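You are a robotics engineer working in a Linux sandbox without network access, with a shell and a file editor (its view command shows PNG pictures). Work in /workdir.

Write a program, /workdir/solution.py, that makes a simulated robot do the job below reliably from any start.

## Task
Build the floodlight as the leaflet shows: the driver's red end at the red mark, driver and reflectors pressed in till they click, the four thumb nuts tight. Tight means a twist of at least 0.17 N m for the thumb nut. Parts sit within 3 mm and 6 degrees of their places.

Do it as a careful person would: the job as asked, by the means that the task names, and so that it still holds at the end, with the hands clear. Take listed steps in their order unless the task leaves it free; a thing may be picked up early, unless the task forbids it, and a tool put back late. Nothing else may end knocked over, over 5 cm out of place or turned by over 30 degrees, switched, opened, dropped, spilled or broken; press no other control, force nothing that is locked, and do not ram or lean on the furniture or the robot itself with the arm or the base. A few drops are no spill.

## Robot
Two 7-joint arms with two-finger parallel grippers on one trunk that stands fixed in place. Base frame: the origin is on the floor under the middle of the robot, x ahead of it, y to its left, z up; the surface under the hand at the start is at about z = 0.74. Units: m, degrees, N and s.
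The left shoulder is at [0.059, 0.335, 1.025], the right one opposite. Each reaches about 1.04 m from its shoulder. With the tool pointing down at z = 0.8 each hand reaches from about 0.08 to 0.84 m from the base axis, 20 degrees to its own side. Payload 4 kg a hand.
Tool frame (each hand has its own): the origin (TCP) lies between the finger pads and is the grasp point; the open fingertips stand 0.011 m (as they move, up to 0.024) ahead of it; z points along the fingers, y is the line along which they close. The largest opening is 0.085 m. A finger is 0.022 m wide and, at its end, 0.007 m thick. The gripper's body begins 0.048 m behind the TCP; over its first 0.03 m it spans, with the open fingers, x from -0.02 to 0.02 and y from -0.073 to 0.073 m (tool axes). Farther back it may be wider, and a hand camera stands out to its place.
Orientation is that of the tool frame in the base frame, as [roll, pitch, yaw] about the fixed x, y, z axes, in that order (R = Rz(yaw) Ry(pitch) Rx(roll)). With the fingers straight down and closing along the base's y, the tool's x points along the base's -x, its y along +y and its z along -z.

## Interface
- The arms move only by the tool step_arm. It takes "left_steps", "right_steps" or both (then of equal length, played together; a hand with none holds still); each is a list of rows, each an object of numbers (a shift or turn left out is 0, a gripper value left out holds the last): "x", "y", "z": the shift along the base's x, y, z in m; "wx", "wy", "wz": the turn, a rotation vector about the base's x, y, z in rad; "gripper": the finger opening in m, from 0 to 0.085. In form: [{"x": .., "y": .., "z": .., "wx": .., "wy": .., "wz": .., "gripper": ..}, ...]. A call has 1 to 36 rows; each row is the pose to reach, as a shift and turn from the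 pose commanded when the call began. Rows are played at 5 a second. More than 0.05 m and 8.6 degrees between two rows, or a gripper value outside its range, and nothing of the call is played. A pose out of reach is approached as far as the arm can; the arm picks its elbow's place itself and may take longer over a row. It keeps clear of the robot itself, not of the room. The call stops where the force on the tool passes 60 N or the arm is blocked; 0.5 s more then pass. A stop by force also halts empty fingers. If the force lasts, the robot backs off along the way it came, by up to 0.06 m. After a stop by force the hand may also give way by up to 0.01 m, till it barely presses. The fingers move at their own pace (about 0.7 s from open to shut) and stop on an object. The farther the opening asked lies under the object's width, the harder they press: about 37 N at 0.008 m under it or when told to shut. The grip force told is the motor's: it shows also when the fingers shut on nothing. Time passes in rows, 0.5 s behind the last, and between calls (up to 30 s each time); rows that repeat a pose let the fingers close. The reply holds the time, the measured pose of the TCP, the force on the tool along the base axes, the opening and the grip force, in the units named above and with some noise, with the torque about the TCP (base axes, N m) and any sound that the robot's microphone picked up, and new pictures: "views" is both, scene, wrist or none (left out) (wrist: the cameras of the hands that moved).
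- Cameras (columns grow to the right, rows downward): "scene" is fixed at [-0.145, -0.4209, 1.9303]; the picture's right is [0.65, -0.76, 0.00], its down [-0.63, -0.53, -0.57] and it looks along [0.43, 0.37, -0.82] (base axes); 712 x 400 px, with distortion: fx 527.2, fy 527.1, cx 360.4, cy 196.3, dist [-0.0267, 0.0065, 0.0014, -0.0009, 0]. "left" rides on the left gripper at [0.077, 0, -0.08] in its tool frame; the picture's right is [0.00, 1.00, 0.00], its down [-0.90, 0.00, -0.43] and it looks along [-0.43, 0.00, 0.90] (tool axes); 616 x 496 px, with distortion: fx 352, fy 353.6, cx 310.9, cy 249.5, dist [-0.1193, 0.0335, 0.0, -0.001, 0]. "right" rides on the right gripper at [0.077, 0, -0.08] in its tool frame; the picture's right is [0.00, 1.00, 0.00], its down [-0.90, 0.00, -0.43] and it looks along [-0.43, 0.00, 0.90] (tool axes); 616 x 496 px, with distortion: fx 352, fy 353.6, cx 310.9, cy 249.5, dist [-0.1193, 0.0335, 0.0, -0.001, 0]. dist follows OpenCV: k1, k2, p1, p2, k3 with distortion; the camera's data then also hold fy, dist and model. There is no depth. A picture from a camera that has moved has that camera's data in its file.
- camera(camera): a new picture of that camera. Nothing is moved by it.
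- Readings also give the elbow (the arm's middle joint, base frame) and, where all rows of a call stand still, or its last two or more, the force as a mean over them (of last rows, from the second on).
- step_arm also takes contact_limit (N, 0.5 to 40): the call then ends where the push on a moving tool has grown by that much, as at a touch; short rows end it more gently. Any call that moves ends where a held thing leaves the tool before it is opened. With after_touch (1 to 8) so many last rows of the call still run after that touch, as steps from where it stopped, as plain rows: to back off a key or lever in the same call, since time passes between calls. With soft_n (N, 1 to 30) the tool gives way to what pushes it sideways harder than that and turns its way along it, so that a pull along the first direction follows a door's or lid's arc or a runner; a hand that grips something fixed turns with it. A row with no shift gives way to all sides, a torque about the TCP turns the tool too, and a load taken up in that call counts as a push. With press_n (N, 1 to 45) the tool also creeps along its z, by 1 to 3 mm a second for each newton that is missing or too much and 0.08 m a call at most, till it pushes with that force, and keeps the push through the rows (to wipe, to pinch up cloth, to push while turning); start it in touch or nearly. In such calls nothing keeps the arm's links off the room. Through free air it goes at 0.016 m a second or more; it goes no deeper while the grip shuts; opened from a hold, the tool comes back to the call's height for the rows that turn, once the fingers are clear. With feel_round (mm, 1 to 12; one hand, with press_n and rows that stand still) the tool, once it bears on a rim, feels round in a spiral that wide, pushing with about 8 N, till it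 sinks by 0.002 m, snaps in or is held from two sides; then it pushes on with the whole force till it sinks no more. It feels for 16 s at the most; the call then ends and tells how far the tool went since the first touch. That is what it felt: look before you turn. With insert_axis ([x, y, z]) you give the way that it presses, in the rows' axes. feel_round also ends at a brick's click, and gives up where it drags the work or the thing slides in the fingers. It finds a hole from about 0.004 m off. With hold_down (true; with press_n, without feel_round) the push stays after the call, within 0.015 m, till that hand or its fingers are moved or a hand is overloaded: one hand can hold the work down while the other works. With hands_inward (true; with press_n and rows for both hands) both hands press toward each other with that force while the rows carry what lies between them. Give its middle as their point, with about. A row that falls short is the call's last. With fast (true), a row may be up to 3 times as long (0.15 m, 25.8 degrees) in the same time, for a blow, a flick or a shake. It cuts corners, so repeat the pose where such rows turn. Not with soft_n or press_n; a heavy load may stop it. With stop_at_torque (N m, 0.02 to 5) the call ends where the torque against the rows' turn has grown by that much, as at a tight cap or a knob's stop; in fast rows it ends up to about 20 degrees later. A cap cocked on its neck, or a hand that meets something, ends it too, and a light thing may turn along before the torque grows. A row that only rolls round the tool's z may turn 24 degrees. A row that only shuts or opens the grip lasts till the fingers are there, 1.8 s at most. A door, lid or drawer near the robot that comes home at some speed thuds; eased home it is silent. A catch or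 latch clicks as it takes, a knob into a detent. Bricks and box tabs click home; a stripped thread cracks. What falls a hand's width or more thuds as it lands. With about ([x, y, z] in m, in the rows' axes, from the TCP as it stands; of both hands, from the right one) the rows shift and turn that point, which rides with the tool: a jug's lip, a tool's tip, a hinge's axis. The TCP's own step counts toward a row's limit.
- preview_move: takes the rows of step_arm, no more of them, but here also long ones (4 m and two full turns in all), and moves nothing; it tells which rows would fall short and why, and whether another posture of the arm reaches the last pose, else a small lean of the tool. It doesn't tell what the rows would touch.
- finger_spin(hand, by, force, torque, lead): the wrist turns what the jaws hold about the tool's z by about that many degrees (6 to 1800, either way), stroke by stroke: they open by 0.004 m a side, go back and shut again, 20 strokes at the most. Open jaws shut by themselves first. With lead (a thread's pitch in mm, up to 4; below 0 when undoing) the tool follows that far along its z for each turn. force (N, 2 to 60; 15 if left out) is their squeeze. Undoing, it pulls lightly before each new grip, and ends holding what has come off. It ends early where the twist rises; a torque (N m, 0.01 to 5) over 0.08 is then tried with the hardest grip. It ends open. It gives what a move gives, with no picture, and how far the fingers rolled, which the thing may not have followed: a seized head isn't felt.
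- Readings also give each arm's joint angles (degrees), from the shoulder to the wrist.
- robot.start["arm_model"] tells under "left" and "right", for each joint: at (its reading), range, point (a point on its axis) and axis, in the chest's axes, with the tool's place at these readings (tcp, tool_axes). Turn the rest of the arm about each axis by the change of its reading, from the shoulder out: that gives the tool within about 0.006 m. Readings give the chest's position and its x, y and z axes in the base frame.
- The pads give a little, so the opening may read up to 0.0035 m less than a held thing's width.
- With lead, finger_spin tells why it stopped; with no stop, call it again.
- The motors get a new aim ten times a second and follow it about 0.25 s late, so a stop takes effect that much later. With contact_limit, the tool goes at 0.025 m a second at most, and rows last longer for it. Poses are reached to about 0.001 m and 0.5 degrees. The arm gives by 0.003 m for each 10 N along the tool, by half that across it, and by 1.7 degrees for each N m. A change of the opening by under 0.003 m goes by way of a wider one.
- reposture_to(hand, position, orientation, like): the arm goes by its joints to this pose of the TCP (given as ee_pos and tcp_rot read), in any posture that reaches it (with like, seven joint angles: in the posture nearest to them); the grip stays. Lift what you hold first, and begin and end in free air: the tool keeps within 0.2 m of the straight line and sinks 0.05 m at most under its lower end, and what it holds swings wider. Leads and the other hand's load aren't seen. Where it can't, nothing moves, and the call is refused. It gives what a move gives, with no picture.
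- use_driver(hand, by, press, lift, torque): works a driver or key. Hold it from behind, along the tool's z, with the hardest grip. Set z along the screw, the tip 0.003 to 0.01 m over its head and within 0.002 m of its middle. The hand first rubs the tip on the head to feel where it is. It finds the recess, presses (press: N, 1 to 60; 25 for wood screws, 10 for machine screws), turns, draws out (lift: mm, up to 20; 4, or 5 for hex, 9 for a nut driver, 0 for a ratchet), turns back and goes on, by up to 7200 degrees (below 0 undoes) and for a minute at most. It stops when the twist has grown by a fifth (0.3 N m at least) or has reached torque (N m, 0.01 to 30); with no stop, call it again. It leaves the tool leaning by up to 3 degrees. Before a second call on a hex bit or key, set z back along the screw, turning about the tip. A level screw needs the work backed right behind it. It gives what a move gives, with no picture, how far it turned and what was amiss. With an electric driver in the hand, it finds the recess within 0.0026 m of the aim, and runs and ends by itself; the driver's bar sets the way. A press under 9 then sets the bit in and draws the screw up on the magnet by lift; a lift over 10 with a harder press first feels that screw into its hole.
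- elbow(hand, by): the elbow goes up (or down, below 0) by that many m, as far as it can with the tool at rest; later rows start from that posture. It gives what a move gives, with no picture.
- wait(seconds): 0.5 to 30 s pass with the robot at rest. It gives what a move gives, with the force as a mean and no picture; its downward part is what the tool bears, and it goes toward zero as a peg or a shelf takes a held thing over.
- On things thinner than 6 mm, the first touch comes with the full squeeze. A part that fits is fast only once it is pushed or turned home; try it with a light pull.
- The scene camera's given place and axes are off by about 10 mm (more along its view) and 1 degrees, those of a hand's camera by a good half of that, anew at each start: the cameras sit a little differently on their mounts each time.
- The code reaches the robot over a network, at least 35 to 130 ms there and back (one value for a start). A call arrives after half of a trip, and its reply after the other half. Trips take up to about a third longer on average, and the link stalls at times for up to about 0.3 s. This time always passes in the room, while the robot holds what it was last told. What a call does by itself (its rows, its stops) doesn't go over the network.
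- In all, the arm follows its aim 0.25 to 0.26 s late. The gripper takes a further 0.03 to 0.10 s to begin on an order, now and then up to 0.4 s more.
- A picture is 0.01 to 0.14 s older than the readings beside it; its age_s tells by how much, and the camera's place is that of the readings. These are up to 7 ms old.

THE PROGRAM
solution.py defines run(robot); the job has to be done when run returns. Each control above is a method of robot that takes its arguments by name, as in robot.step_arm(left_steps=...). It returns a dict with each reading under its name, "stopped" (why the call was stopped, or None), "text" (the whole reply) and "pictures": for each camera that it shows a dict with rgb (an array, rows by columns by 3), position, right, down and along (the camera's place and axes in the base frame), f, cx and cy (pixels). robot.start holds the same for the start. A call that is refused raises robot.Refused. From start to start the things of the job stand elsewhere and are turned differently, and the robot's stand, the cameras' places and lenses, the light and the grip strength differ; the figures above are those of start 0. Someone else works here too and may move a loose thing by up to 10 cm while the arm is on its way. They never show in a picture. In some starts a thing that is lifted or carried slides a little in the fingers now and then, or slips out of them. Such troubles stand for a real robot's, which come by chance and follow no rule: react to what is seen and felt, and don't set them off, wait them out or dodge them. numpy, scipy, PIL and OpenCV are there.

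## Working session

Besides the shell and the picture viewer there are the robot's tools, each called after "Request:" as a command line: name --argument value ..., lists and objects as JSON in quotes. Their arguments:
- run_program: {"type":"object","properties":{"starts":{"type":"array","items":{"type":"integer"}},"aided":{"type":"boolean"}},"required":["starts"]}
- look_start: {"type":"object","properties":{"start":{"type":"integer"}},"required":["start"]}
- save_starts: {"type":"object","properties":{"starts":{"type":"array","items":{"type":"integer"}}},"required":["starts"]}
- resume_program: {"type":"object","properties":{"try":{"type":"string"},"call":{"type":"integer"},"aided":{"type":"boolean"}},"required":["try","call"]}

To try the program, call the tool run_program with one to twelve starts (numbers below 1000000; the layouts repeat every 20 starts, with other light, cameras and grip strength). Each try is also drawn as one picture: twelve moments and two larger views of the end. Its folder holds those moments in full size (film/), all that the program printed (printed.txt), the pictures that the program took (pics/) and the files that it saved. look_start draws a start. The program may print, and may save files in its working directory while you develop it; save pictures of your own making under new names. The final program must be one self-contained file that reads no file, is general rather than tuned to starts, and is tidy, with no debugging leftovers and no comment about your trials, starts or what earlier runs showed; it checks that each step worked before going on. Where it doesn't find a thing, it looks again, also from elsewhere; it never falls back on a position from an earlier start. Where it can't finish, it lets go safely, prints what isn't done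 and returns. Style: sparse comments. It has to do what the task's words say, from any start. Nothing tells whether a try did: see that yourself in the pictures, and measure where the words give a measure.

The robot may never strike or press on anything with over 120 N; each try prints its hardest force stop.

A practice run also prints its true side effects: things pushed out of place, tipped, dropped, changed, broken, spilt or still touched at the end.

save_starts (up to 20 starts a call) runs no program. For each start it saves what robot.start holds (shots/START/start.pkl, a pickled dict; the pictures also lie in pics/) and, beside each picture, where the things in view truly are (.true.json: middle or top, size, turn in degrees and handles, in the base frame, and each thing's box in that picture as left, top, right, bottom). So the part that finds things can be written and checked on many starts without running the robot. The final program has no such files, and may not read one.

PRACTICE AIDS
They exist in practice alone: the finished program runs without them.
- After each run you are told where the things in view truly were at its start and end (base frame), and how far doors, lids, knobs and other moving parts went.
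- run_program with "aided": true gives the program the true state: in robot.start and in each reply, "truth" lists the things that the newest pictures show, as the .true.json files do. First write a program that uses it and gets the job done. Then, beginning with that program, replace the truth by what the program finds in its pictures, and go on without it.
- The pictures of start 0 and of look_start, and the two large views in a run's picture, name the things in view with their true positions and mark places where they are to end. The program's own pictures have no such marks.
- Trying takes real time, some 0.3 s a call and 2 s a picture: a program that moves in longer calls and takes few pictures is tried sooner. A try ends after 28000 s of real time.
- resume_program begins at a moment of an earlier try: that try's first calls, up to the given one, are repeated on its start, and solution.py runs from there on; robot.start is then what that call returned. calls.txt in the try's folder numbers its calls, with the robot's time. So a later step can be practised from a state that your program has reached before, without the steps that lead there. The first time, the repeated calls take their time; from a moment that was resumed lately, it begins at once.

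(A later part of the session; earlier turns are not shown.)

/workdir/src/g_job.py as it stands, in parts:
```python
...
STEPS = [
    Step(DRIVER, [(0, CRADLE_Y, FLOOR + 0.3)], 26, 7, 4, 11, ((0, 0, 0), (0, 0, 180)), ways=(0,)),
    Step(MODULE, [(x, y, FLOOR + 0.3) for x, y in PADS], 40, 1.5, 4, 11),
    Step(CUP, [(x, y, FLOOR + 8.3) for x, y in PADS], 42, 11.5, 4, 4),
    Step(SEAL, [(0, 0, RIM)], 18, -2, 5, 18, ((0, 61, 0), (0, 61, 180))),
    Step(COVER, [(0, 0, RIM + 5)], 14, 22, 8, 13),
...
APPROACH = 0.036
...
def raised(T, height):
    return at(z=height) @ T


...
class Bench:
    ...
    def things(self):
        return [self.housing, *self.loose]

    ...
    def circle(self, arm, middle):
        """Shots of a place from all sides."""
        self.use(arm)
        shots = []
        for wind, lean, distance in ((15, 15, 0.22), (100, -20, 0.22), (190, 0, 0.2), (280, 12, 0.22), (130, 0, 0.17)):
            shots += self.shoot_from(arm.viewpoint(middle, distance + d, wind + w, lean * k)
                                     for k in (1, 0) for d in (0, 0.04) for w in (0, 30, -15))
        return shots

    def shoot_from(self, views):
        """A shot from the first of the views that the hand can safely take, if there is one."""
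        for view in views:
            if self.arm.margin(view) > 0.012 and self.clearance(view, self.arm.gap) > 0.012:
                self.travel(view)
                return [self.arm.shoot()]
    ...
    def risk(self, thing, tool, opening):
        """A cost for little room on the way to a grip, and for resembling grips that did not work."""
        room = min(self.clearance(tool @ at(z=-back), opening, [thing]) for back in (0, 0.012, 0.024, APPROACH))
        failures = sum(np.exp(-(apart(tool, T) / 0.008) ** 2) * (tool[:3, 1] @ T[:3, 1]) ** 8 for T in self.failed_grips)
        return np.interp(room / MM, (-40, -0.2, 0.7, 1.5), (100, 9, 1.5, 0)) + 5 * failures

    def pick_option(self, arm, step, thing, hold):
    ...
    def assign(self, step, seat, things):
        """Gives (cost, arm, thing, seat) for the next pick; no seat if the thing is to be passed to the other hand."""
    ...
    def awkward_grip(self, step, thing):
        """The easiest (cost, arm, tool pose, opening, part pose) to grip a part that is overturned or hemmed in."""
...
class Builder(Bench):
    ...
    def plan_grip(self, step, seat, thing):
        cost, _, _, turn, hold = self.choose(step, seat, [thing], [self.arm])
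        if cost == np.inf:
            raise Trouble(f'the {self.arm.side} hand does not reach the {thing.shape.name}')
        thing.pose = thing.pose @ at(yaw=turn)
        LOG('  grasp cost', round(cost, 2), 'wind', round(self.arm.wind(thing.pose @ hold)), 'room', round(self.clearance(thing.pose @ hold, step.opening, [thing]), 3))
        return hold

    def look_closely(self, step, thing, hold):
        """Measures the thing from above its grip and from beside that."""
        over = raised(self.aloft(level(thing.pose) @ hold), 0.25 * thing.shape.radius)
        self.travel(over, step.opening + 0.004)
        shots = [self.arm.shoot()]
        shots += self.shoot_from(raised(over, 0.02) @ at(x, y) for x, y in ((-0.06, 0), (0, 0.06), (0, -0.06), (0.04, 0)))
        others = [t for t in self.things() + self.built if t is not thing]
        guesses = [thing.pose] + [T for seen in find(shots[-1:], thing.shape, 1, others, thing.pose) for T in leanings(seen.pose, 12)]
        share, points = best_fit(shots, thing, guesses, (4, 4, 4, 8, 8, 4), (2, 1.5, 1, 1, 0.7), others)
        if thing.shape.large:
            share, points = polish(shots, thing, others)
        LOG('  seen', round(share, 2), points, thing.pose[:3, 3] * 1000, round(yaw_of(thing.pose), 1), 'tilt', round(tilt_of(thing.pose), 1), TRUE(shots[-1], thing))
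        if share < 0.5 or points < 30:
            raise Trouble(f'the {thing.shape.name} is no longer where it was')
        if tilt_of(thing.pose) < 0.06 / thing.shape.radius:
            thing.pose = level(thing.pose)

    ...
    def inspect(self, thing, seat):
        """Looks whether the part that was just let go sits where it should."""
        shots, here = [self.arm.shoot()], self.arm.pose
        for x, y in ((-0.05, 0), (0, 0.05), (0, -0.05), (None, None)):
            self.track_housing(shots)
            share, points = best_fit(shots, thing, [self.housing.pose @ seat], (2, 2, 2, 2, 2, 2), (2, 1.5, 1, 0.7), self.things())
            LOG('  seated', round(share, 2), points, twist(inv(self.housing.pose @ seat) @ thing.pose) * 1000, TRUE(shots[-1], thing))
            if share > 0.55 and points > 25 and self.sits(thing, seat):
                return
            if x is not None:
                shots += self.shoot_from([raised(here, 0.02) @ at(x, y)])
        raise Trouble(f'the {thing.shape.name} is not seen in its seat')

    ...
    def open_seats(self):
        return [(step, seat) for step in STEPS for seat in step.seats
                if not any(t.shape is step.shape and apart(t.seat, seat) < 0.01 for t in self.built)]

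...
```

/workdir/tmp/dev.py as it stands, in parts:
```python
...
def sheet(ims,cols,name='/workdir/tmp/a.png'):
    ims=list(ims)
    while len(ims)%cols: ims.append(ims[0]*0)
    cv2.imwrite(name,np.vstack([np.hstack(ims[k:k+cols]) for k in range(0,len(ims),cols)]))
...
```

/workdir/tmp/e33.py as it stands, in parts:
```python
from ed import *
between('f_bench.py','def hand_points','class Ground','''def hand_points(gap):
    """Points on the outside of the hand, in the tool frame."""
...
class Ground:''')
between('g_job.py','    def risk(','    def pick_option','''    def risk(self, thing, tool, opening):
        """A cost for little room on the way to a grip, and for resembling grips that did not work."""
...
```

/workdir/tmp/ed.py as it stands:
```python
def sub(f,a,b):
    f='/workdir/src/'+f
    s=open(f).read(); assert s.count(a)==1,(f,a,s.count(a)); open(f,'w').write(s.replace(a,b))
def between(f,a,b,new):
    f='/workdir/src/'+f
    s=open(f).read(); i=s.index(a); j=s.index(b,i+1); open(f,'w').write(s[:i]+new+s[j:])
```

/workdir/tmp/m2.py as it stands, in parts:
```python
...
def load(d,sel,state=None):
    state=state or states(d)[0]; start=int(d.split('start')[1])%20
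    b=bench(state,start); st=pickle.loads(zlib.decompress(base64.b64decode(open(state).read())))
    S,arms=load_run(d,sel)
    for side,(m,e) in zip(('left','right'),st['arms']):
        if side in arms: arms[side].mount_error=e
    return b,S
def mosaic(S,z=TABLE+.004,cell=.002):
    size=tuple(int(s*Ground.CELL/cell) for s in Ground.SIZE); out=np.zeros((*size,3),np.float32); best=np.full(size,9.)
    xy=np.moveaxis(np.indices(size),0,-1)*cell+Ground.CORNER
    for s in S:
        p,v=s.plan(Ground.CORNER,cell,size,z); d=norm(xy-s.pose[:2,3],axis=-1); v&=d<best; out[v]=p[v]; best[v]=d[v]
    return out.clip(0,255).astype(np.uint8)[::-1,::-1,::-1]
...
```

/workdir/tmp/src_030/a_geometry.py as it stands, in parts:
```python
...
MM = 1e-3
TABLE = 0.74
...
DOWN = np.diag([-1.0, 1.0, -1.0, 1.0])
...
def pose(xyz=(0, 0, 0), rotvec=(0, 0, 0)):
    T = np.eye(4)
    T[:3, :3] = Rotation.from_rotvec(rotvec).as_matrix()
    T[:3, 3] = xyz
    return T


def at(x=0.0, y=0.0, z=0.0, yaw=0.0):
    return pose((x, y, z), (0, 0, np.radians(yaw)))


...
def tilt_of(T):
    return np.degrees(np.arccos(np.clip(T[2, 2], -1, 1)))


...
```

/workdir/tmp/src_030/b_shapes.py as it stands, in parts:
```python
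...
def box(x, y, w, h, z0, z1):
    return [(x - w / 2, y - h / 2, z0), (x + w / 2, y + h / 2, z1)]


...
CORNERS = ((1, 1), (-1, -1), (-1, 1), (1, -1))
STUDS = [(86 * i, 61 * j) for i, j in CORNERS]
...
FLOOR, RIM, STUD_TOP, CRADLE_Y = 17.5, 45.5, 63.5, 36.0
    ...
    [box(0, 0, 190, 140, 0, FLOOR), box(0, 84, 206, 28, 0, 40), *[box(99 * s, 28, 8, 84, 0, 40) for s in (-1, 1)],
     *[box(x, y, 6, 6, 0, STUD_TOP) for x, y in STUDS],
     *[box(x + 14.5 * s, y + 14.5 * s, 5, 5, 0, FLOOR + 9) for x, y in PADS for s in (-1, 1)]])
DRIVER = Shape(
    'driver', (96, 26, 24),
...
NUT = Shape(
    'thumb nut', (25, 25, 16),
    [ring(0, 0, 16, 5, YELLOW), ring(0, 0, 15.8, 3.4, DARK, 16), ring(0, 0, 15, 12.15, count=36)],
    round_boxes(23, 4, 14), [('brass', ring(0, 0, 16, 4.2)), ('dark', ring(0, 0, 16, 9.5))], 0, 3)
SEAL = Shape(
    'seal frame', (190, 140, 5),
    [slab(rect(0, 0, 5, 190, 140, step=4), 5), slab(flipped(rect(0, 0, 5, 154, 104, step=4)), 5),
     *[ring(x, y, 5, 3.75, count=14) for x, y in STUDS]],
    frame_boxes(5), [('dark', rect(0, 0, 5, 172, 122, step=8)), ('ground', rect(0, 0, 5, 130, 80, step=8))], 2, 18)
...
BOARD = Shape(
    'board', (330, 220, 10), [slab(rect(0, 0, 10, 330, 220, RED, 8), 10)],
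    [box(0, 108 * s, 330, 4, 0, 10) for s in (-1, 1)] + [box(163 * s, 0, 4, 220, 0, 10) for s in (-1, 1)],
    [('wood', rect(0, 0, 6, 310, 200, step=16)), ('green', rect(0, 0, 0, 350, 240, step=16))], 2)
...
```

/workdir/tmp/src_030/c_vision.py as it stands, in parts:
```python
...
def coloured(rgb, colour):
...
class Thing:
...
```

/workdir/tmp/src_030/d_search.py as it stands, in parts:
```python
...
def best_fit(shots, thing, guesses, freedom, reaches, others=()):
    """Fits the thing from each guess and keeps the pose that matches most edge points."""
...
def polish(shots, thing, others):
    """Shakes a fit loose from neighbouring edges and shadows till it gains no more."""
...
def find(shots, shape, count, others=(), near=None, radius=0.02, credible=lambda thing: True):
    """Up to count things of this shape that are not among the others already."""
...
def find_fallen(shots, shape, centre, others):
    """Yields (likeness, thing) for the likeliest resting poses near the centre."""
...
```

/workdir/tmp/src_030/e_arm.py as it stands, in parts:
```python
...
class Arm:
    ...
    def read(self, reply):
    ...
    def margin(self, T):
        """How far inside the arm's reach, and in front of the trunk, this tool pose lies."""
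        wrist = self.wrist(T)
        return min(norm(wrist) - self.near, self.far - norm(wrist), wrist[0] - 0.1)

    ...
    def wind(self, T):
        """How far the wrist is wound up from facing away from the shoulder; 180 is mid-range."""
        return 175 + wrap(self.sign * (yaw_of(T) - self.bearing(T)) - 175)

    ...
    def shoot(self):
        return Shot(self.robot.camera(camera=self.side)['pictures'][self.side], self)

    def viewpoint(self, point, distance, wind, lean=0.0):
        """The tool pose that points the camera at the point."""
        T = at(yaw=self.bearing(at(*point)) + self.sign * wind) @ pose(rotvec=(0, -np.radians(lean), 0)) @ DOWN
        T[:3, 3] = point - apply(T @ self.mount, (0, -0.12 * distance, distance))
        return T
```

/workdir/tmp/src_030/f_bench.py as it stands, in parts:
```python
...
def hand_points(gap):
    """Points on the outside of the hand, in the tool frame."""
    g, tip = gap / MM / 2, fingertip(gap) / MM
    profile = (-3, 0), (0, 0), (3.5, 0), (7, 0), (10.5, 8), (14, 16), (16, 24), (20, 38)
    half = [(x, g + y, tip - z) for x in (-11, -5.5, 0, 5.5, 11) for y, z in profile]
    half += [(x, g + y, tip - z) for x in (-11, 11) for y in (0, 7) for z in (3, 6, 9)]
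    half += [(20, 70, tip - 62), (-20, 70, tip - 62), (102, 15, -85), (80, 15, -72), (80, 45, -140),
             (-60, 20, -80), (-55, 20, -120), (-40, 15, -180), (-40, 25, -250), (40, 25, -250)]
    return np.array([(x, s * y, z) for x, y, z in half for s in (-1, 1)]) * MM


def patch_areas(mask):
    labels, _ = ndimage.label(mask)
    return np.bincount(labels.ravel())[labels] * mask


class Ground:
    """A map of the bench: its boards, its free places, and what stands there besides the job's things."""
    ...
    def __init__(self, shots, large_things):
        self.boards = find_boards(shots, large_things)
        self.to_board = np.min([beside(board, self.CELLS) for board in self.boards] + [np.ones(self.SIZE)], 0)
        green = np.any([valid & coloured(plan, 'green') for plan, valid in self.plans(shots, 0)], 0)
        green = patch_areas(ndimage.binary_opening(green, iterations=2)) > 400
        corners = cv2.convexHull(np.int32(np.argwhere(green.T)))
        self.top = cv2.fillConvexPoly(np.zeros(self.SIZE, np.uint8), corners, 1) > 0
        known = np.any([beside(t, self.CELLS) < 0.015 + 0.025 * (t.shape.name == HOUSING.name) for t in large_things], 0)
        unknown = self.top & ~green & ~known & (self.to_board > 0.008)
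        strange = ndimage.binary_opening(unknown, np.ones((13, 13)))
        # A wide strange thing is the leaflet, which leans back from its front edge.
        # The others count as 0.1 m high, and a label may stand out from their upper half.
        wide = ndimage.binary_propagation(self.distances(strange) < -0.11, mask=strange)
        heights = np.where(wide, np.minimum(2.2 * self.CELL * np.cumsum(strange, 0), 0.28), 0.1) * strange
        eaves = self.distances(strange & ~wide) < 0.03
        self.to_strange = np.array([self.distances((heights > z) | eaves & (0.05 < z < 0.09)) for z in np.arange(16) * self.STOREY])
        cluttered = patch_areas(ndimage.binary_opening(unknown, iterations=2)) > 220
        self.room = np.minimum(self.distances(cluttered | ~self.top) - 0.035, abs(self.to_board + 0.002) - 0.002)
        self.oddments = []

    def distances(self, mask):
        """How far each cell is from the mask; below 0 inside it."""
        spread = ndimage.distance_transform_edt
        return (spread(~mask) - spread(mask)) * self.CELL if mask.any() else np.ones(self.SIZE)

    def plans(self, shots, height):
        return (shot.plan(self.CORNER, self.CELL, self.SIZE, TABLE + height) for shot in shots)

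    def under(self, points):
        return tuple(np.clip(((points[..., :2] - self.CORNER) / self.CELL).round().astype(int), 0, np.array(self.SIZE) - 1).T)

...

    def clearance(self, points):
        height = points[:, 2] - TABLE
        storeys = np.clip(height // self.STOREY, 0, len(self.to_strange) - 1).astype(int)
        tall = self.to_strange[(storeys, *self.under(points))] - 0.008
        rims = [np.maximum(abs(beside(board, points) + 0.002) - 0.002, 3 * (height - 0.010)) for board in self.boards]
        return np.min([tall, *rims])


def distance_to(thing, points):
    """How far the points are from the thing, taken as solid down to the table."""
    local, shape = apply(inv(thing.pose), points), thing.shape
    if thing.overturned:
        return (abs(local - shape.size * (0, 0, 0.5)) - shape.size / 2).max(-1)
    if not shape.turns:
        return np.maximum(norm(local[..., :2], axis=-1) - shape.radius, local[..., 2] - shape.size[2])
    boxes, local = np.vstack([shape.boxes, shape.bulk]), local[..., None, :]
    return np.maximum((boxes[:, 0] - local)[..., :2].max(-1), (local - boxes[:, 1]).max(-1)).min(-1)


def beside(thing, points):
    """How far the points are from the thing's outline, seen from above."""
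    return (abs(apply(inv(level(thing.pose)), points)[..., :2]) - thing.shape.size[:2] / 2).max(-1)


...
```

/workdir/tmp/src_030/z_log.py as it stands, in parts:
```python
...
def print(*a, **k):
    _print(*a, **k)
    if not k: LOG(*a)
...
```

```bash
cd /workdir; cat src/c_vision.py | sed -n 1,110p; cat tmp/m1.py
```

```text
# ---------------------------------------------------------------- pictures

def finger_boxes(gap):
    g = gap / MM / 2
    tip = fingertip(gap) / MM
    parts = ((g - 0.5, g + 9, 12.5, tip - 40, tip + 0.5), (g, g + 15, 12, tip - 40, tip - 14),
             (g, g + 22, 16, tip - 60, tip - 34), (max(0.72 * g, g - 8), 72, 21, -70, tip - 50))
    return np.array([[(-x, min(s * a, s * b), z0), (x, max(s * a, s * b), z1)]
                     for a, b, x, z0, z1 in parts for s in (-1, 1)]) * MM


def fingertip(gap):
    """How far the fingertips stand ahead of the TCP at this opening."""
    return np.interp(gap, (0, 0.025, 0.04, 0.06, 0.085), (0.024, 0.0237, 0.0225, 0.019, 0.011))


def sample(image, uv):
    uv = np.asarray(uv, np.float32)
    out = cv2.remap(image, uv.reshape(len(uv), -1, 2), None, cv2.INTER_LINEAR, borderMode=cv2.BORDER_REPLICATE)
    return out.reshape(uv.shape[:-1] + image.shape[2:])


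class Shot:
    """A hand camera's picture; its pose follows the camera's current mount estimate."""

    def __init__(self, picture, arm):
        self.arm, self.gap, self.reading = arm, arm.gap, arm.pose
        self.rgb = cv2.GaussianBlur(np.float32(picture['rgb'] * arm.balance), (0, 0), 0.6)
        self.focal = np.array([picture['f'], picture.get('fy', picture['f'])])
        self.centre = np.array([picture['cx'], picture['cy']])
        self.dist = np.array(picture.get('dist', np.zeros(5)), float)
        self.given = camera_pose(picture)
        self.tool = self.given @ inv(arm.mount)

    @property
    def pose(self):
        return self.given @ self.arm.mount_error

    def pixels(self, local):
        depth = np.maximum(local[..., 2], 1e-3)
        a, b = np.clip(local[..., 0] / depth, -2, 2), np.clip(local[..., 1] / depth, -2, 2)
        k1, k2, p1, p2, k3 = self.dist
        r = a * a + b * b
        s = 1 + r * (k1 + r * (k2 + r * k3))
        return np.stack([a * s + 2 * p1 * a * b + p2 * (r + 2 * a * a),
                         b * s + p1 * (r + 2 * b * b) + 2 * p2 * a * b], -1) * self.focal + self.centre

    def project(self, points):
        return self.pixels(apply(inv(self.pose), points))

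    def inside(self, uv, margin=4):
        return ((uv > margin) & (uv < np.array(self.rgb.shape[1::-1]) - 1 - margin)).all(-1)

    def plan(self, corner, cell, size, z):
        """The picture laid onto a level grid at height z (rows along x), and where that is valid."""
        grid = np.array([[0, cell, corner[0]], [cell, 0, corner[1]], [0, 0, z], [0, 0, 1]])
        K = np.array([[self.focal[0], 0, self.centre[0]], [0, self.focal[1], self.centre[1]], [0, 0, 1]])
        maps = cv2.initUndistortRectifyMap(K, self.dist, np.eye(3), inv(inv(self.pose)[:3] @ grid), size[::-1], cv2.CV_32FC1)
        clear = np.ones(self.rgb.shape[:2], np.uint8)
        for corners in finger_boxes(self.gap):
            uv = self.project(apply(self.tool, list(itertools.product(*corners.T))))
            cv2.fillConvexPoly(clear, cv2.convexHull(uv.astype(np.int32)), 0)
        soft = cv2.GaussianBlur(self.rgb, (0, 0), 0.4 * cell * self.focal[0] / (self.pose[2, 3] - z))
        return cv2.remap(soft, *maps, cv2.INTER_LINEAR), cv2.remap(clear, *maps, cv2.INTER_NEAREST) > 0


def colour_balance(rgb):
    """The gains that undo a camera's colour cast, judged by the green bench top."""
    pixels = cv2.blur(np.float32(rgb), (5, 5)).reshape(-1, 3)
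    r, g, b = pixels.T
    top = pixels[(r < 0.92 * g) & (b < 1.2 * g) & (g > 40) & (g < 220)]
    return (0.79, 1, 1.02) / np.median(top / top[:, 1:2], 0) if len(top) > 5000 else 1


def coloured(rgb, colour):
    r, g, b = np.moveaxis(rgb + 3, -1, 0)
    tests = {
        'red': lambda: (np.maximum(g, b) < 0.72 * r) & (abs(g - b) < 0.14 * r),
        'blue': lambda: (r < 0.75 * b) & (g < 0.86 * b),
        'yellow': lambda: (np.minimum(r, g) - b > 0.3 * np.maximum(r, g)) & (g > 0.68 * r),
        'brass': lambda: (b < 0.9 * g) & (r > 0.95 * g),
        'tawny': lambda: (b < 0.56 * r) & (g > 1.15 * b) | coloured(rgb, 'yellow'),
        'warm': lambda: (r > 1.02 * b) & (r >= 0.98 * g),
        'grey': lambda: (r > 0.88 * g) & (b > 0.87 * r),
        'dark': lambda: coloured(rgb, 'grey') & (g < 150),
        'green': lambda: (r < 0.88 * g) & (b < 1.2 * g),
        'wood': lambda: (b < 0.85 * r) & (g > 0.62 * r) & (b > 0.52 * g),
        'ground': lambda: coloured(rgb, 'green') | coloured(rgb, 'wood')}
    return tests[colour]()


def camera_pose(picture):
    axes = np.column_stack([picture[k] for k in ('right', 'down', 'along')])
    return pose(picture['position'], Rotation.from_matrix(axes).as_rotvec())


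class Thing:
    def __init__(self, shape, where):
        self.shape, self.pose = shape, where
        self.seat = None  # its pose in the housing, once it is built in

    @property
    def middle(self):
        return apply(self.pose, (0, 0, self.shape.size[2] / 2))

    @property
    def foot(self):
        return apply(self.pose, hull_points(self.shape))[:, 2].min()

    @property
import sys; sys.path.insert(0,'/workdir/tmp')
from f7 import *
def draw(b,z=3):
    g=b.ground; im=np.zeros((*Ground.SIZE,3),np.uint8); im[g.top]=(60,90,60); h=(g.to_strange<0).sum(0); im[h>0]=(100+10*h[h>0])[:,None]; im[abs(g.to_board)<.003]=(0,140,255)
    im=cv2.resize(im,None,fx=z,fy=z,interpolation=cv2.INTER_NEAREST)
    px=lambda p:((np.asarray(p)[...,:2]-Ground.CORNER)/Ground.CELL*z+z/2)[...,::-1].astype(np.int32)
    for t in b.things():
        cv2.polylines(im,[cv2.convexHull(px(apply(t.pose,hull_points(t.shape))).copy())],True,(0,0,255),1)
    for o in getattr(g,'oddments',[]): cv2.circle(im,tuple(px(o).tolist()),5,(255,0,255),1)
    for p in g.free_spots(.028,b.things()): cv2.circle(im,tuple(px(p).tolist()),1,(0,255,0),-1)
    return im[::-1,::-1]
if __name__=='__main__':
    b=bench('/workdir/runs/022_start36/state452.txt',16); t=[t for t in b.loose if t.shape is MODULE][0]; st=STEPS[1]
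    for turn in (0,90,180,270):
        T=t.pose@at(yaw=turn)@st.holds[0]; P=apply(T,hand_points(st.opening)); print(turn,round(yaw_of(T)),b.ground.clearance(P),distance_to(b.housing,P).min(),[b.strain(a,T,st.opening,[t]) for a in b.arms])
    sheet([draw(bench('/workdir/runs/022_start36/state52.txt',16))[100:],draw(b)[100:]],1)
```

```bash
cd /workdir; sed -n 1,120p src/d_search.py; awk '/call 582/{f=1} f' runs/030_start71/log.txt | grep -v -E "cand|stage" | cut -c1-170 | head -60
```

```text
# ---------------------------------------------------------------- finding things

def direction_field(plan, valid):
    """Edge directions as complex numbers of doubled angle and a length of at most 1."""
    slope = (cv2.Sobel(plan, cv2.CV_32F, 0, 1) + 1j * cv2.Sobel(plan, cv2.CV_32F, 1, 0)) / 8
    return (slope ** 2).sum(2) / ((abs(slope) ** 2).sum(2) + 40) * ndimage.binary_erosion(valid, iterations=2)


def scan(shots, shape, near, radius, lift):
    """Slides the shape's outline and colours over each shot; gives the hits as (score, shot, pose)."""
    cell = float(np.clip(shape.radius / 25, 1.4 * MM, 3 * MM))
    half = np.full(2, radius + shape.radius + 0.01) if near is not None else np.array([0.27, 0.35])
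    size = tuple(fft.next_fast_len(int(2 * h / cell)) for h in half)
    base = lift + (TABLE + shape.lies if near is None else near[2, 3])
    flat = shape.edges[shape.edges[:, 5] == 0]
    high = flat[:, 2] > flat[:, 2].min() + 0.01
    layers = [(None, rows[:, :3], -(rows[:, 3] + 1j * rows[:, 4]) ** 2 / len(flat))
              for rows in (flat[high], flat[~high]) if len(rows) > len(flat) / 4]
    layers += [(colour, points, np.full(len(points), 0.4 / len(points) / len(shape.paint))) for colour, points in shape.paint]
    corners, spectra = [], []
    for shot in shots:
        eye, ahead = shot.pose[:3, 3], shot.pose[:3, :3] @ (0, -0.17, 1)
        middle = (eye + ahead * (base - eye[2]) / ahead[2]) if near is None else near[:3, 3]
        corners.append(middle[:2] - np.array(size) * cell / 2)
        plans = [shot.plan(corners[-1], cell, size, base + points[:, 2].mean()) for _, points, _ in layers]
        spectra.append([fft.fft2((coloured(plan, colour) & valid if colour else direction_field(plan, valid)).astype(np.complex64))
                        for (plan, valid), (colour, _, _) in zip(plans, layers)])
    best, best_yaw = np.zeros((2, len(shots), *size), np.float32)
    for yaw in np.arange(0, 360 / shape.turns, np.degrees(2.6 * cell / shape.radius)) if shape.turns else [0]:
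        kernels = []
        for colour, points, values in layers:
            kernel = np.zeros(size, np.complex64)
            cells = np.round(apply(at(yaw=yaw), points)[:, :2] / cell).astype(int)
            np.add.at(kernel, tuple(cells.T), values * (1 if colour else np.exp(2j * np.radians(yaw))))
            kernels.append(fft.fft2(kernel).conj())
        for k, spectrum in enumerate(spectra):
            score = fft.ifft2(sum(s * kernel for s, kernel in zip(spectrum, kernels))).real
            best_yaw[k][score > best[k]] = yaw
            best[k] = np.maximum(best[k], score)
    hits = []
    for shot, corner, score, yaws in zip(shots, corners, best, best_yaw):
        peaks = (score == ndimage.maximum_filter(score, int(shape.radius / cell))) & (score > 0.4)
        for i, j in np.argwhere(peaks):
            where = at(*(corner + cell * np.array([i, j])), base, float(yaws[i, j]))
            if near is None or apart(where, near) < radius:
                hits.append((float(score[i, j]), shot, where))
    return hits


def best_fit(shots, thing, guesses, freedom, reaches, others=()):
    """Fits the thing from each guess and keeps the pose that matches most edge points."""
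    results = []
    for guess in guesses:
        thing.pose = guess
        results.append((*adjust(shots, [thing], freedom, reaches, others)[0], thing.pose))
    share, points, thing.pose = max(results, key=lambda r: r[0] * r[1])
    return share, points


def leanings(where, degrees, count=6):
    return [where] + [where @ pose(rotvec=np.radians(degrees) * np.array([np.cos(a), np.sin(a), 0]))
                      for a in np.arange(count) * 2 * np.pi / count]


def polish(shots, thing, others):
    """Shakes a fit loose from neighbouring edges and shadows till it gains no more."""
    nudges = [at(*shift) for shift in np.vstack([np.zeros(3), np.eye(3), -np.eye(3)]) * 3 * MM]
    for side, rise in itertools.product(np.vstack([np.eye(3)[:2], -np.eye(3)[:2]]), (-6 * MM, 6 * MM)):
        hinge = at(*side * thing.shape.size / 2)
        nudges.append(hinge @ pose(rotvec=np.cross(side, (0, 0, rise)) / abs(side @ thing.shape.size)) @ inv(hinge))
    before, share = -1, 0
    while share > before + 0.02:
        before = share
        share, points = best_fit(shots, thing, [thing.pose @ T for T in nudges], (4, 4, 4, 8, 8, 4), (2, 1.5, 1, 1, 0.7), others)
    return share, points


def triangulate(shots, thing, eye, others):
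    """Finds how far along its line of sight the thing lies; it may rest on something."""
    first, freedom = thing.pose, (3, 3, 6, 1, 1, 3)
    if best_fit(shots, thing, [first], freedom, (2, 2, 1), others)[0] < 0.55 and len(shots) > 1:
        ray = eye - first[:3, 3]
        heights = np.arange(TABLE - 0.008, TABLE + 0.07, 0.005) - first[2, 3]
        best_fit(shots, thing, [first] + [at(*ray * h / ray[2]) @ first for h in heights], freedom, (2, 1), others)


def find(shots, shape, count, others=(), near=None, radius=0.02, credible=lambda thing: True):
    """Up to count things of this shape that are not among the others already."""
    found, tried = [], []
    # A large outline matches only at about its true height.
    lifts = np.arange(-16, 41 if near is None and shape.lies else 17, 8) * MM if shape.large else [0]
    hits = [hit for lift in lifts for hit in scan(shots, shape, near, radius, lift)]
    for score, shot, where in sorted(hits, key=lambda hit: -hit[0]):
        taken = found + [o for o in others if o.shape is shape]
        if any(apart(where, t.pose) < 0.7 * shape.size[1] for t in taken) or sum(apart(where, T) < 0.01 for T in tried) > 2:
            continue
        tried.append(where)
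        thing = Thing(shape, where)
        share, points = best_fit([shot], thing, [where], (8, 8, 8, 1, 1, 6), (3, 3, 2, 2, 1, 1), others)
        if shape in (COVER, SEAL) and share < 0.8:
            share, points = best_fit([shot], thing, leanings(thing.pose, 8), (8, 8, 8, 4, 4, 6), (4, 3, 3, 2, 2, 1, 1), others)
        painted = paint_match(shot, thing, others) > 0.4 or min(share, score) > 0.78
        if share > 0.5 and points > min(0.25 * len(shape.edges), 150) and painted:
            triangulate([s for s in shots if s.arm is shot.arm], thing, shot.pose[:3, 3], others)
            if credible(thing):
                found.append(thing)
        LOG('   cand', shape.name, round(score, 2), shot.n, thing.pose[:3, 3] * 1000, round(share, 2), points, round(paint_match(shot, thing, others), 2), thing in found)
        if len(found) == count or len(tried) > 6 * count + 6:
            break
    return found


def find_boards(shots, others):
    boards = []
    for score, _, where in sorted(scan(shots, BOARD, None, 0, 0), key=lambda hit: -hit[0]):
        if score > 0.75 and all(apart(where, b.pose) > 0.2 for b in boards):
            board = Thing(BOARD, where)
            if best_fit(shots, board, [where], (8, 8, 0.1, 0.03, 0.03, 3), (6, 4, 3, 2, 2), others)[0] > 0.5 or score > 0.9:
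                boards.append(board)
    return boards
thumb nut right 20.86 call 582
  grasp cost 20.86 wind 181 room 0.0
  seen 0.61 93 [ 483.9 -381.5  742.1] -0.0 tilt 5.0 
  grasp cost 18.36 wind 181 room -0.002
  turning right 0.62 lean 15 (np.float64(9.998879213844264), 0) waist [ 8.  -0.  19.7] open 0.033 room 0.012
  before 0.09 [ 0.2 -0.  -0.1 -0.3 -0.5  0. ]
Looking again: the thumb nut is no longer between the fingers.
  housing 0.7 2026 [ 0.2  0.1 -0.1 -0.1 -0.2  1.6]
stock [('hou', 390, 123, 740), ('thu', 482, -381, 741)] 2
  doubtful [] oddments [[0.2, 0.18], [0.2, 0.28], [0.24, 0.42], [0.25, -0.11], [0.26, -0.02], [0.32, 0.23], [0.35, 0.23], [0.51, -0.58], [0.49, 0.19], [0.55, -0.83], [0.5
thumb nut right 50.63 call 622
  grasp cost 50.63 wind 181 room -0.004
  seen 0.51 78 [ 482.8 -381.6  742.1] 172.5 tilt 1.6 
  grasp cost 50.63 wind 181 room -0.004
  turning right 0.53 lean 15 (np.float64(14.999999999999998), 0) waist [ 4.   0.  19.7] open 0.033 room 0.012
  before 0.24 [ 0.1 -0.5  0.3  2.9 -3.2 -0. ]
Looking again: the thumb nut is no longer between the fingers.
  housing 0.79 5435 [-0.  -0.2  0.1 -0.  -0.1 -0.9]
stock [('hou', 390, 123, 740), ('thu', 483, -382, 741)] 2
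  doubtful [] oddments [[0.23, 0.4], [0.24, 0.43], [0.26, -0.11], [0.31, 0.21], [0.31, 0.14], [0.31, 0.04], [0.47, -0.72], [0.47, -0.84], [0.51, -0.76], [0.51, -0.46], [0
thumb nut right 49.59 call 660
  grasp cost 49.59 wind 181 room -0.002
  seen 0.54 82 [ 482.3 -382.2  740. ] 0.0 tilt 4.3 
  grasp cost 42.52 wind 1 room -0.002
  turning right 0.53 lean 15 (np.float64(15.000000000000002), 0) waist [ 0.   0.  19.7] open 0.033 room 0.012
  before 0.25 [-0.4  0.6 -0.7 -5.6 -5.9 -0. ]
Looking again: the thumb nut is no longer between the fingers.
  housing 0.8 3502 [-0.2 -0.1 -0.2 -0.1  0.5 -1. ]
stock [('hou', 390, 123, 740), ('thu', 482, -381, 741)] 2
  doubtful [] oddments [[0.19, 0.51], [0.2, 0.34], [0.24, 0.42], [0.26, -0.11], [0.53, -0.49], [0.56, -0.81], [0.6, -0.82], [0.73, -0.72], [0.75, 0.46], [0.75, -0.6], [0.
thumb nut right 41.49 call 700
  grasp cost 41.49 wind 181 room -0.004
  seen 0.57 87 [ 483.6 -381.4  742.4] 172.5 tilt 3.6 
  grasp cost 50.63 wind 181 room -0.004
  turning right 0.53 lean 15 (np.float64(15.000000000000005), 0) waist [ 4.   0.  19.7] open 0.033 room 0.012
  before 0.25 [ 0.2 -0.3 -0.3  0.5  1.3 -0. ]
Looking again: the thumb nut is no longer between the fingers.
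  housing 0.72 2078 [-0.1  0.4 -0.1  0.  -0.1  0.6]
stock [('hou', 390, 123, 740), ('thu', 482, -381, 741)] 2
  doubtful [] oddments [[0.24, 0.42], [0.25, -0.13], [0.35, 0.23], [0.51, -0.58], [0.49, 0.2], [0.55, -0.83], [0.59, -0.83], [0.6, -0.49], [0.68, -0.89], [0.72, -0.72], [
thumb nut right 23.2 call 739
  grasp cost 23.2 wind 181 room -0.004
  seen 0.53 81 [ 482.4 -380.7  740.8] -0.0 tilt 2.9 
  grasp cost 39.15 wind 181 room 0.0
  turning right 0.53 lean 15 (np.float64(14.999999999999998), 0) waist [ 4.  -0.  19.7] open 0.033 room 0.012
  before 0.25 [ 0.1 -0.  -0.7 -0.7  1.8 -0. ]
Looking again: the thumb nut is no longer between the fingers.
  housing 0.77 5309 [-0.  -0.4  0.2 -0.  -0.1  0.2]
stock [('hou', 390, 123, 740), ('thu', 483, -381, 743)] 2
  doubtful [] oddments [[0.24, 0.42], [0.26, -0.11], [0.31, 0.21], [0.31, 0.14], [0.31, 0.04], [0.47, -0.77], [0.51, -0.76], [0.51, -0.46], [0.56, -0.83], [0.72, 0.75], [
thumb nut right 50.63 call 779
  grasp cost 50.63 wind 181 room -0.004
  seen 0.53 81 [ 481.7 -381.1  739.9] -0.0 tilt 3.0 
  grasp cost 43.55 wind 1 room -0.004
  turning right 0.53 lean 15 (np.float64(14.999999999999996), 0) waist [ 0.   0.  19.7] open 0.033 room 0.012
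  before 0.22 [-0.1 -0.1  0.3 -4.  -3.7  0. ]
Looking again: the thumb nut is no longer between the fingers.
  housing 0.8 3513 [ 0.   0.2 -0.1 -0.   0.4 -0.4]
stock [('hou', 390, 123, 740), ('thu', 482, -381, 742)] 2
  doubtful [] oddments [[0.2, 0.31], [0.24, 0.43], [0.26, -0.11], [0.53, -0.5], [0.56, -0.81], [0.6, -0.82], [0.73, -0.72], [0.75, 0.46], [0.75, -0.6], [0.84, -0.01], [0.
```

```bash
cd /workdir/tmp; cat > m8.py <<'E'
from m2 import *
ims=[]
for d in sys.argv[1:]:
    b,S=load(d,range(1,13)); g=b.ground=Ground(S,[t for t in b.things() if t.shape.large])
    P=list(g.plans(S,.075))
    free=np.any([v&coloured(p,'ground') for p,v in P],0); seen=np.sum([v for p,v in P],0)
    im=mosaic(S,TABLE+.075,.004).copy()
    m=np.zeros((*Ground.SIZE,3),np.uint8); m[~free&(seen>0)&g.top]=(200,200,200); m[(g.to_strange[3]<0)&free]=(90,0,0); m[(g.to_strange[3]<0)&~free]=(255,120,120); m[g.to_strange[0]<0]=(0,0,255)
    cv2.putText(im,d[-2:],(4,20),0,.6,(255,255,255),1)
    ims+=[im,m[::-1,::-1].copy()]
sheet(ims,4)
E
python3 m8.py 030_start7{1,2,3,4,5,6,7,8,9} 030_start80
```

```text
(no output)
```

View /workdir/tmp/a.png

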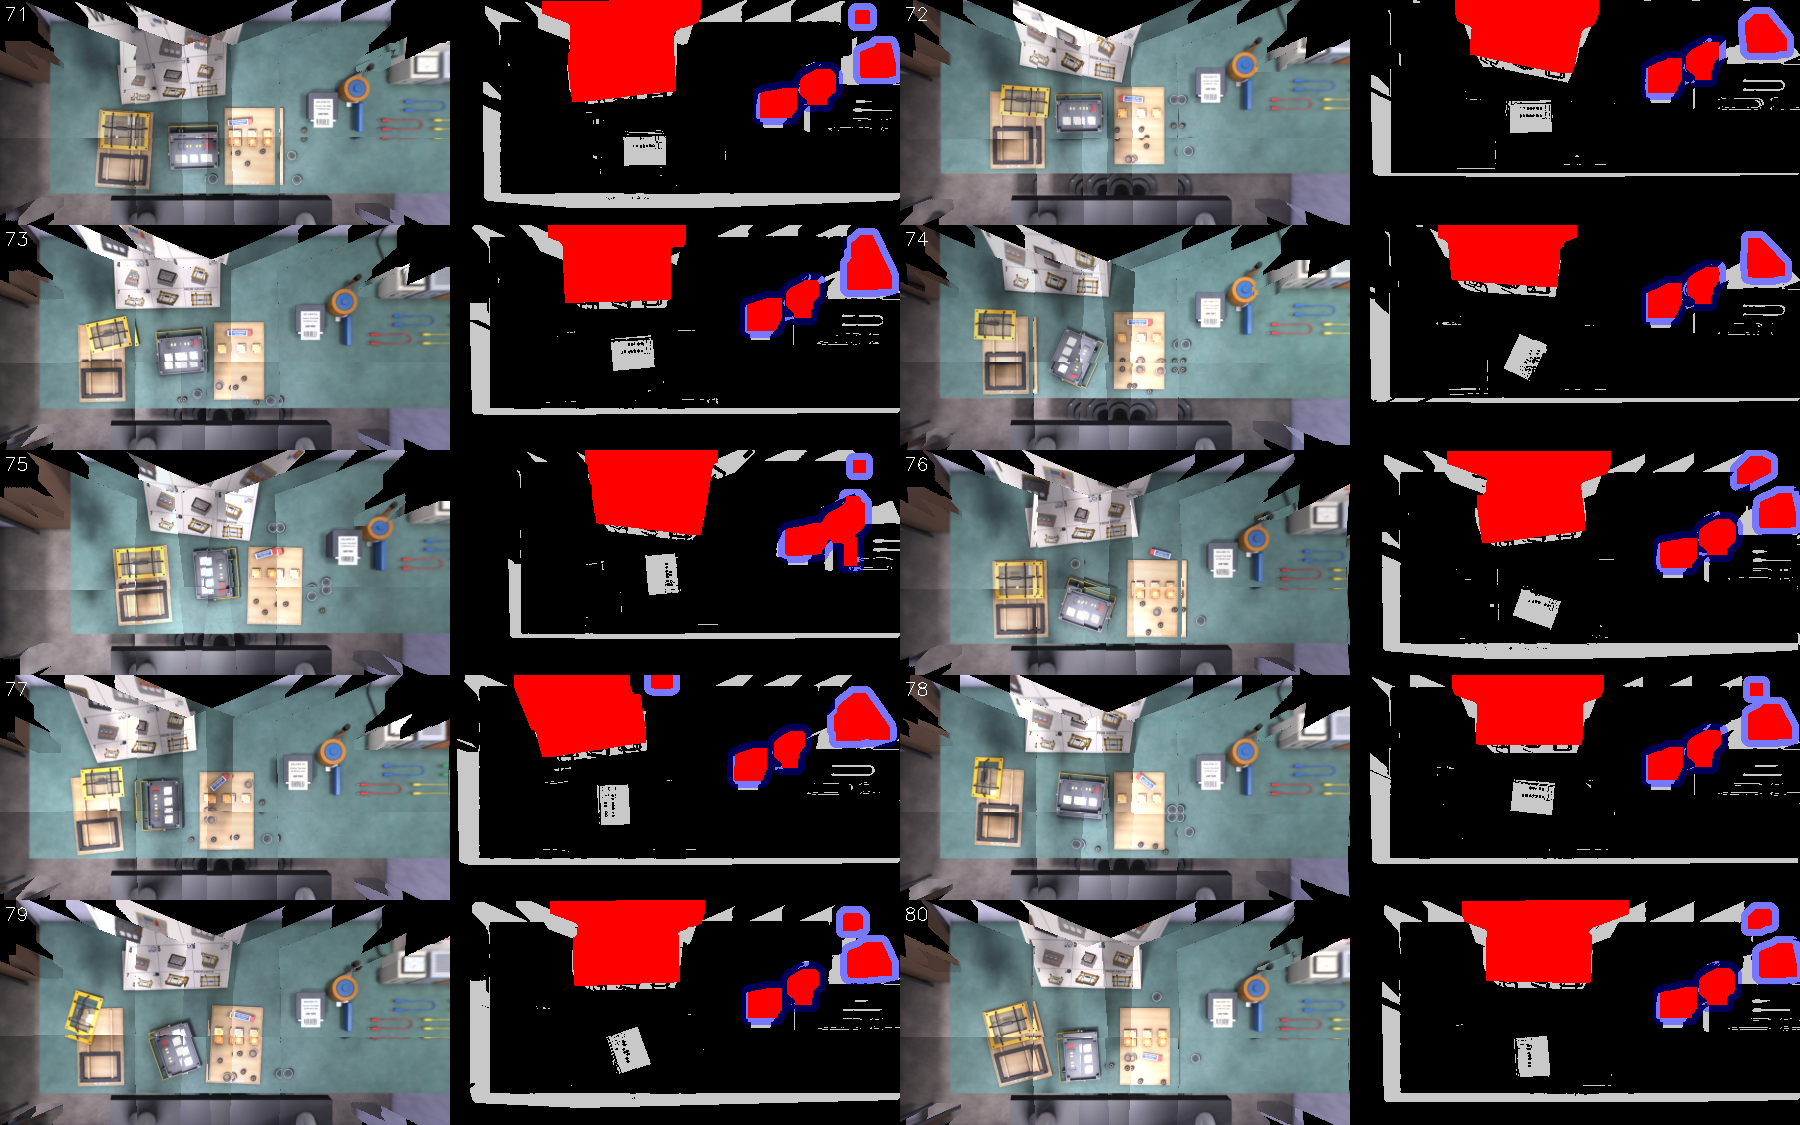

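```bash
cd /workdir/tmp; cat > e31.py <<'E'
from ed import *
sub('b_shapes.py',"""     *[box(x, y, 6, 6, 0, STUD_TOP) for x, y in STUDS],
""","""     *[box(x, y, 6, 6, 0, STUD_TOP) for x, y in STUDS],
     *[box(45 * i, CRADLE_Y + 15 * j, 14, 3, 0, FLOOR + 10) for i, j in CORNERS],
""")
sub('f_bench.py',"""    half += [(20, 70, tip - 62), (-20, 70, tip - 62), (102, 15, -85), (80, 15, -72), (80, 45, -140),
             (-60, 20, -80), (-55, 20, -120), (-40, 15, -180), (-40, 25, -250), (40, 25, -250)]
""","""    half += [(x, y, tip - z) for x in (-20, 20) for y, z in ((15, 62), (45, 62), (70, 62), (15, 82), (50, 82))]
    half += [(102, 15, -85), (80, 15, -72), (80, 45, -140), (-60, 20, -80), (-55, 20, -120), (-40, 15, -180),
             (-40, 25, -250), (40, 25, -250)]
""")
sub('f_bench.py',"""        green = np.any([valid & coloured(plan, 'green') for plan, valid in self.plans(shots, 0)], 0)
        green = patch_areas(ndimage.binary_opening(green, iterations=2)) > 400
""","""        green = patch_areas(ndimage.binary_opening(self.seen(shots, 'green', 0), iterations=2)) > 400
""")
sub('f_bench.py',"""        eaves = self.distances(strange & ~wide) < 0.03
""","""        eaves = ndimage.binary_opening(~self.seen(shots, 'ground', 0.075), iterations=2) & (self.distances(strange & ~wide) < 0.06)
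""")
sub('f_bench.py',"""    def under(self, points):""","""    def seen(self, shots, colour, height):
        \"\"\"The cells at this height through which some shot shows the colour.\"\"\"
        return np.any([valid & coloured(plan, colour) for plan, valid in self.plans(shots, height)], 0)

    def under(self, points):""")
between('f_bench.py',"    def clearance(self, points):","def distance_to(","""    def off_strange(self, points):
        storeys = np.clip((points[:, 2] - TABLE) // self.STOREY, 0, len(self.to_strange) - 1).astype(int)
        return self.to_strange[(storeys, *self.under(points))].min() - 0.008

    def clearance(self, points):
        over = 3 * (points[:, 2] - TABLE - BOARD.size[2])
        rims = [np.maximum(abs(beside(board, points) + 0.002) - 0.002, over).min() for board in self.boards]
        return min(rims + [self.off_strange(points)])


""")
sub('g_job.py',"""            shots += self.shoot_from(arm.viewpoint(middle, distance + d, wind + w, lean * k)
                                     for k in (1, 0) for d in (0, 0.04) for w in (0, 30, -15))
        return shots

    def shoot_from(self, views):
        \"\"\"A shot from the first of the views that the hand can safely take, if there is one.\"\"\"
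        for view in views:
            if self.arm.margin(view) > 0.012 and self.clearance(view, self.arm.gap) > 0.012:
""","""            shots += self.shoot_from(middle, (arm.viewpoint(middle, distance + d, wind + w, lean * k)
                                              for k in (1, 0) for d in (0, 0.04) for w in (0, 30, -15)))
        return shots

    def hidden(self, point, tool):
        \"\"\"Whether something strange stands between the point and the camera of a hand at this pose.\"\"\"
        eye = (tool @ self.left.mount)[:3, 3]
        return self.ground.off_strange(np.linspace(point, eye, 20)[4:]) < -0.002

    def shoot_from(self, point, views):
        \"\"\"A shot of the point from the first of the views that the hand can safely take, if there is one.\"\"\"
        for view in views:
            if min(self.arm.margin(view), self.clearance(view, self.arm.gap)) > 0.012 and not self.hidden(point, view):
""")
sub('g_job.py',"""        \"\"\"A cost for little room on the way to a grip, and for resembling grips that did not work.\"\"\"
""","""        \"\"\"A cost for little room or no view on the way to a grip, and for resembling grips that did not work.\"\"\"
""")
sub('g_job.py',"""        return np.interp(room / MM, (-40, -0.2, 0.7, 1.5), (100, 9, 1.5, 0)) + 5 * failures
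""","""        blind = self.hidden(thing.middle, tool @ at(z=-APPROACH))
        return np.interp(room / MM, (-40, -0.2, 0.7, 1.5), (100, 9, 1.5, 0)) + 5 * failures + 6 * blind
""")
sub('g_job.py',"""        shots = [self.arm.shoot()]
        shots += self.shoot_from(raised(over, 0.02) @ at(x, y) for x, y in ((-0.06, 0), (0, 0.06), (0, -0.06), (0.04, 0)))
""","""        shots = [] if self.hidden(thing.middle, over) else [self.arm.shoot()]
        sides = (-0.06, 0), (0, 0.06), (0, -0.06), (0.04, 0)
        shots += self.shoot_from(thing.middle, (raised(over, 0.02) @ at(x, y) for x, y in sides))
        if len(shots) < 2:
            shots += self.circle(self.arm, thing.middle)
""")
sub('g_job.py',"self.shoot_from([raised(here, 0.02) @ at(x, y)])","self.shoot_from(thing.middle, [raised(here, 0.02) @ at(x, y)])")
E
python3 e31.py; cd ..; ./build.sh; cat tmp/f7.py; grep -n "shoot_from" src/*.py
```

```text
import sys,time; sys.path.insert(0,'/workdir/tmp')
from f1 import *
import base64,zlib
dev.CALLS=lambda b:''
def bench(state,start=1):
    class R: pass
    R.start=pickle.load(open(f'/workdir/shots/{start}/start.pkl','rb'))
    b=Builder(R); st=pickle.loads(zlib.decompress(base64.b64decode(open(state).read())))
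    unpack=lambda k:[Thing(globals()[n],p) for n,p in st.get(k,[])]
    b.housing=Thing(HOUSING,st['H']); b.loose=unpack('loose'); b.uneven=unpack('uneven'); b.blemishes=st.get('blemishes',[])
    for n,seat in st['built']:
        t=Thing(globals()[n],st['H']@seat); t.seat=seat; b.built.append(t); b.housing.shape=joined(b.housing.shape,t.shape,seat)
    b.ground=Ground.__new__(Ground); b.ground.__dict__={k:v.astype(float) for k,v in st['ground'].items()}; b.ground.boards=unpack('boards')
    if 'top' in st['ground']: b.ground.top=b.ground.top>0
    return b
src/g_job.py:137:            shots += self.shoot_from(middle, (arm.viewpoint(middle, distance + d, wind + w, lean * k)
src/g_job.py:146:    def shoot_from(self, point, views):
src/g_job.py:407:        shots += self.shoot_from(thing.middle, (raised(over, 0.02) @ at(x, y) for x, y in sides))
src/g_job.py:595:                shots += self.shoot_from(thing.middle, [raised(here, 0.02) @ at(x, y)])
```

```bash
cd /workdir/tmp; python3 - <<'E'
from ed import *
sub('f_bench.py',"""[(x, y, tip - z) for x in (-20, 20) for y, z in ((15, 62), (45, 62), (70, 62), (15, 82), (50, 82))]""","""[(x, y, z) for x in (-20, 20) for y, z in ((70, tip - 62), (15, -48), (45, -48), (15, -65), (50, -65))]""")
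E
cd ..; ./build.sh; cd tmp; cat > t9.py <<'E'
from m2 import *
d='030_start71'
b,S=load(d,range(1,13),'/workdir/runs/030_start71/state582.txt')
b0,_=load(d,range(1,2))
b.ground=Ground(S,[t for t in b0.things() if t.shape.large])
st=STEPS[5]; t=[t for t in b.loose if t.shape is NUT][0]
seat=b.open_seats()[0][1]
for dx in (-0.03,-0.02,-0.01,0,0.01,0.02,0.03):
    p=t.pose.copy(); t.pose=at(dx)@p
    t0=time.time(); cost,arm,_,bf=b.assign(st,seat,[t]); b.arm=arm; hold=b.plan_grip(st,bf,t); t1=time.time()
    aw=b.awkward_grip(st,t)
    print(dx,round(cost,1),arm.side,round(arm.wind(t.pose@hold)),'awk',round(aw[0],1),round(tilt_of(aw[2]@DOWN)),round(aw[1].wind(aw[2])),b.hidden(t.middle,aw[2]@at(z=-APPROACH)),round(t1-t0,1),round(time.time()-t1,1))
    t.pose=p
for f in (lambda:find([],NUT,1,[],t.pose),lambda:best_fit([],t,[t.pose],(4,4,4,8,8,4),(2,1)),lambda:find_fallen([],NUT,t.middle,b.things()),lambda:polish([],Thing(SEAL,at(.4,0,.75)),[])):
    try: print(f())
    except Exception as e: print('ERR',repr(e))
# state with the new map
s=pickle.loads(zlib.decompress(base64.b64decode(open('/workdir/runs/030_start71/state582.txt').read())))
s['ground']['to_strange']=b.ground.to_strange.astype(np.float16)
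os.makedirs('st',exist_ok=True); open('st/state582.txt','w').write(base64.b64encode(zlib.compress(pickle.dumps(s))).decode())
E
python3 t9.py; (python3 m7.py 0 > m7a.txt & python3 m7.py 1 > m7b.txt; wait); grep -v spots m7a.txt m7b.txt | cut -c1-190
```

```text
-0.03 2.8 right 16 awk 0.4 15 178 False 1.1 1.0
-0.02 24.8 right 8 awk 0.5 55 173 False 1.7 4.5
-0.01 65.6 right 354 awk 0.6 32 60 False 1.6 4.6
0 92.7 right 1 awk 0.6 55 201 False 1.6 4.5
0.01 123.8 right 9 awk 1.0 55 227 False 1.6 7.7
0.02 153.6 right 24 awk 3.3 55 250 False 1.5 10.3
0.03 175.7 right 197 awk 21.0 55 250 True 1.5 11.7
[]
(np.float64(0.0), 0)
<generator object find_fallen at 0x7f7205e2a2c0>
(np.float64(0.0), 0)
m7a.txt:40 thumb nut left 11.5  [ 252.13 -170.36  745.28] 1 near 189.5 housing ground -0.1 strange 231.6 awk 0.8 0 t 1.0 6.5
m7a.txt:47 thumb nut left 3.2  [ 446.88 -118.55  745.57] 1 near 63.2 housing ground 1.1 strange 240.0 awk 0.6 15 t 0.4 3.1
m7a.txt:61 thumb nut right 12.4  [ 383.2  -210.77  745.23] 0 near 100.3 housing ground -0.3 strange 117.0 awk 0.8 0 t 0.9 4.9
m7a.txt:65 driver left 17.1  [ 602.79 -118.21  741.18] 2 near 46.0 LED module ground -1.4 strange 60.8 awk 0.5 2 t 0.1 0.9
m7a.txt:69 thumb nut left 5.5  [ 334.14 -236.6   741.41] 1 near 122.8 housing ground 0.6 strange 274.9 awk 1.1 15 t 0.8 4.9
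m7b.txt:36 thumb nut right 4.1  [ 361.59 -221.15  745.31] 1 near 152.4 housing ground 0.7 strange 124.5 awk 0.5 32 t 0.7 2.4
m7b.txt:41 thumb nut left 6.7  [ 383.53 -210.98  745.49] 0 near 129.9 housing ground 0.4 strange 106.6 awk 0.7 15 t 1.0 4.1
m7b.txt:48 thumb nut left 3.0  [ 227.84 -152.46  741.66] 2 near 36.2 housing ground 1.2 strange 333.8 awk 1.1 15 t 0.3 4.2
m7b.txt:56 thumb nut right 3.7  [ 361.26 -221.2   744.23] 1 near 152.9 housing ground 0.9 strange 124.5 awk 0.7 35 t 0.5 4.0
m7b.txt:60 thumb nut left 4.2  [ 252.87 -171.57  745.59] 0 near 191.4 housing ground 0.7 strange 229.5 awk 0.8 0 t 1.0 5.8
```

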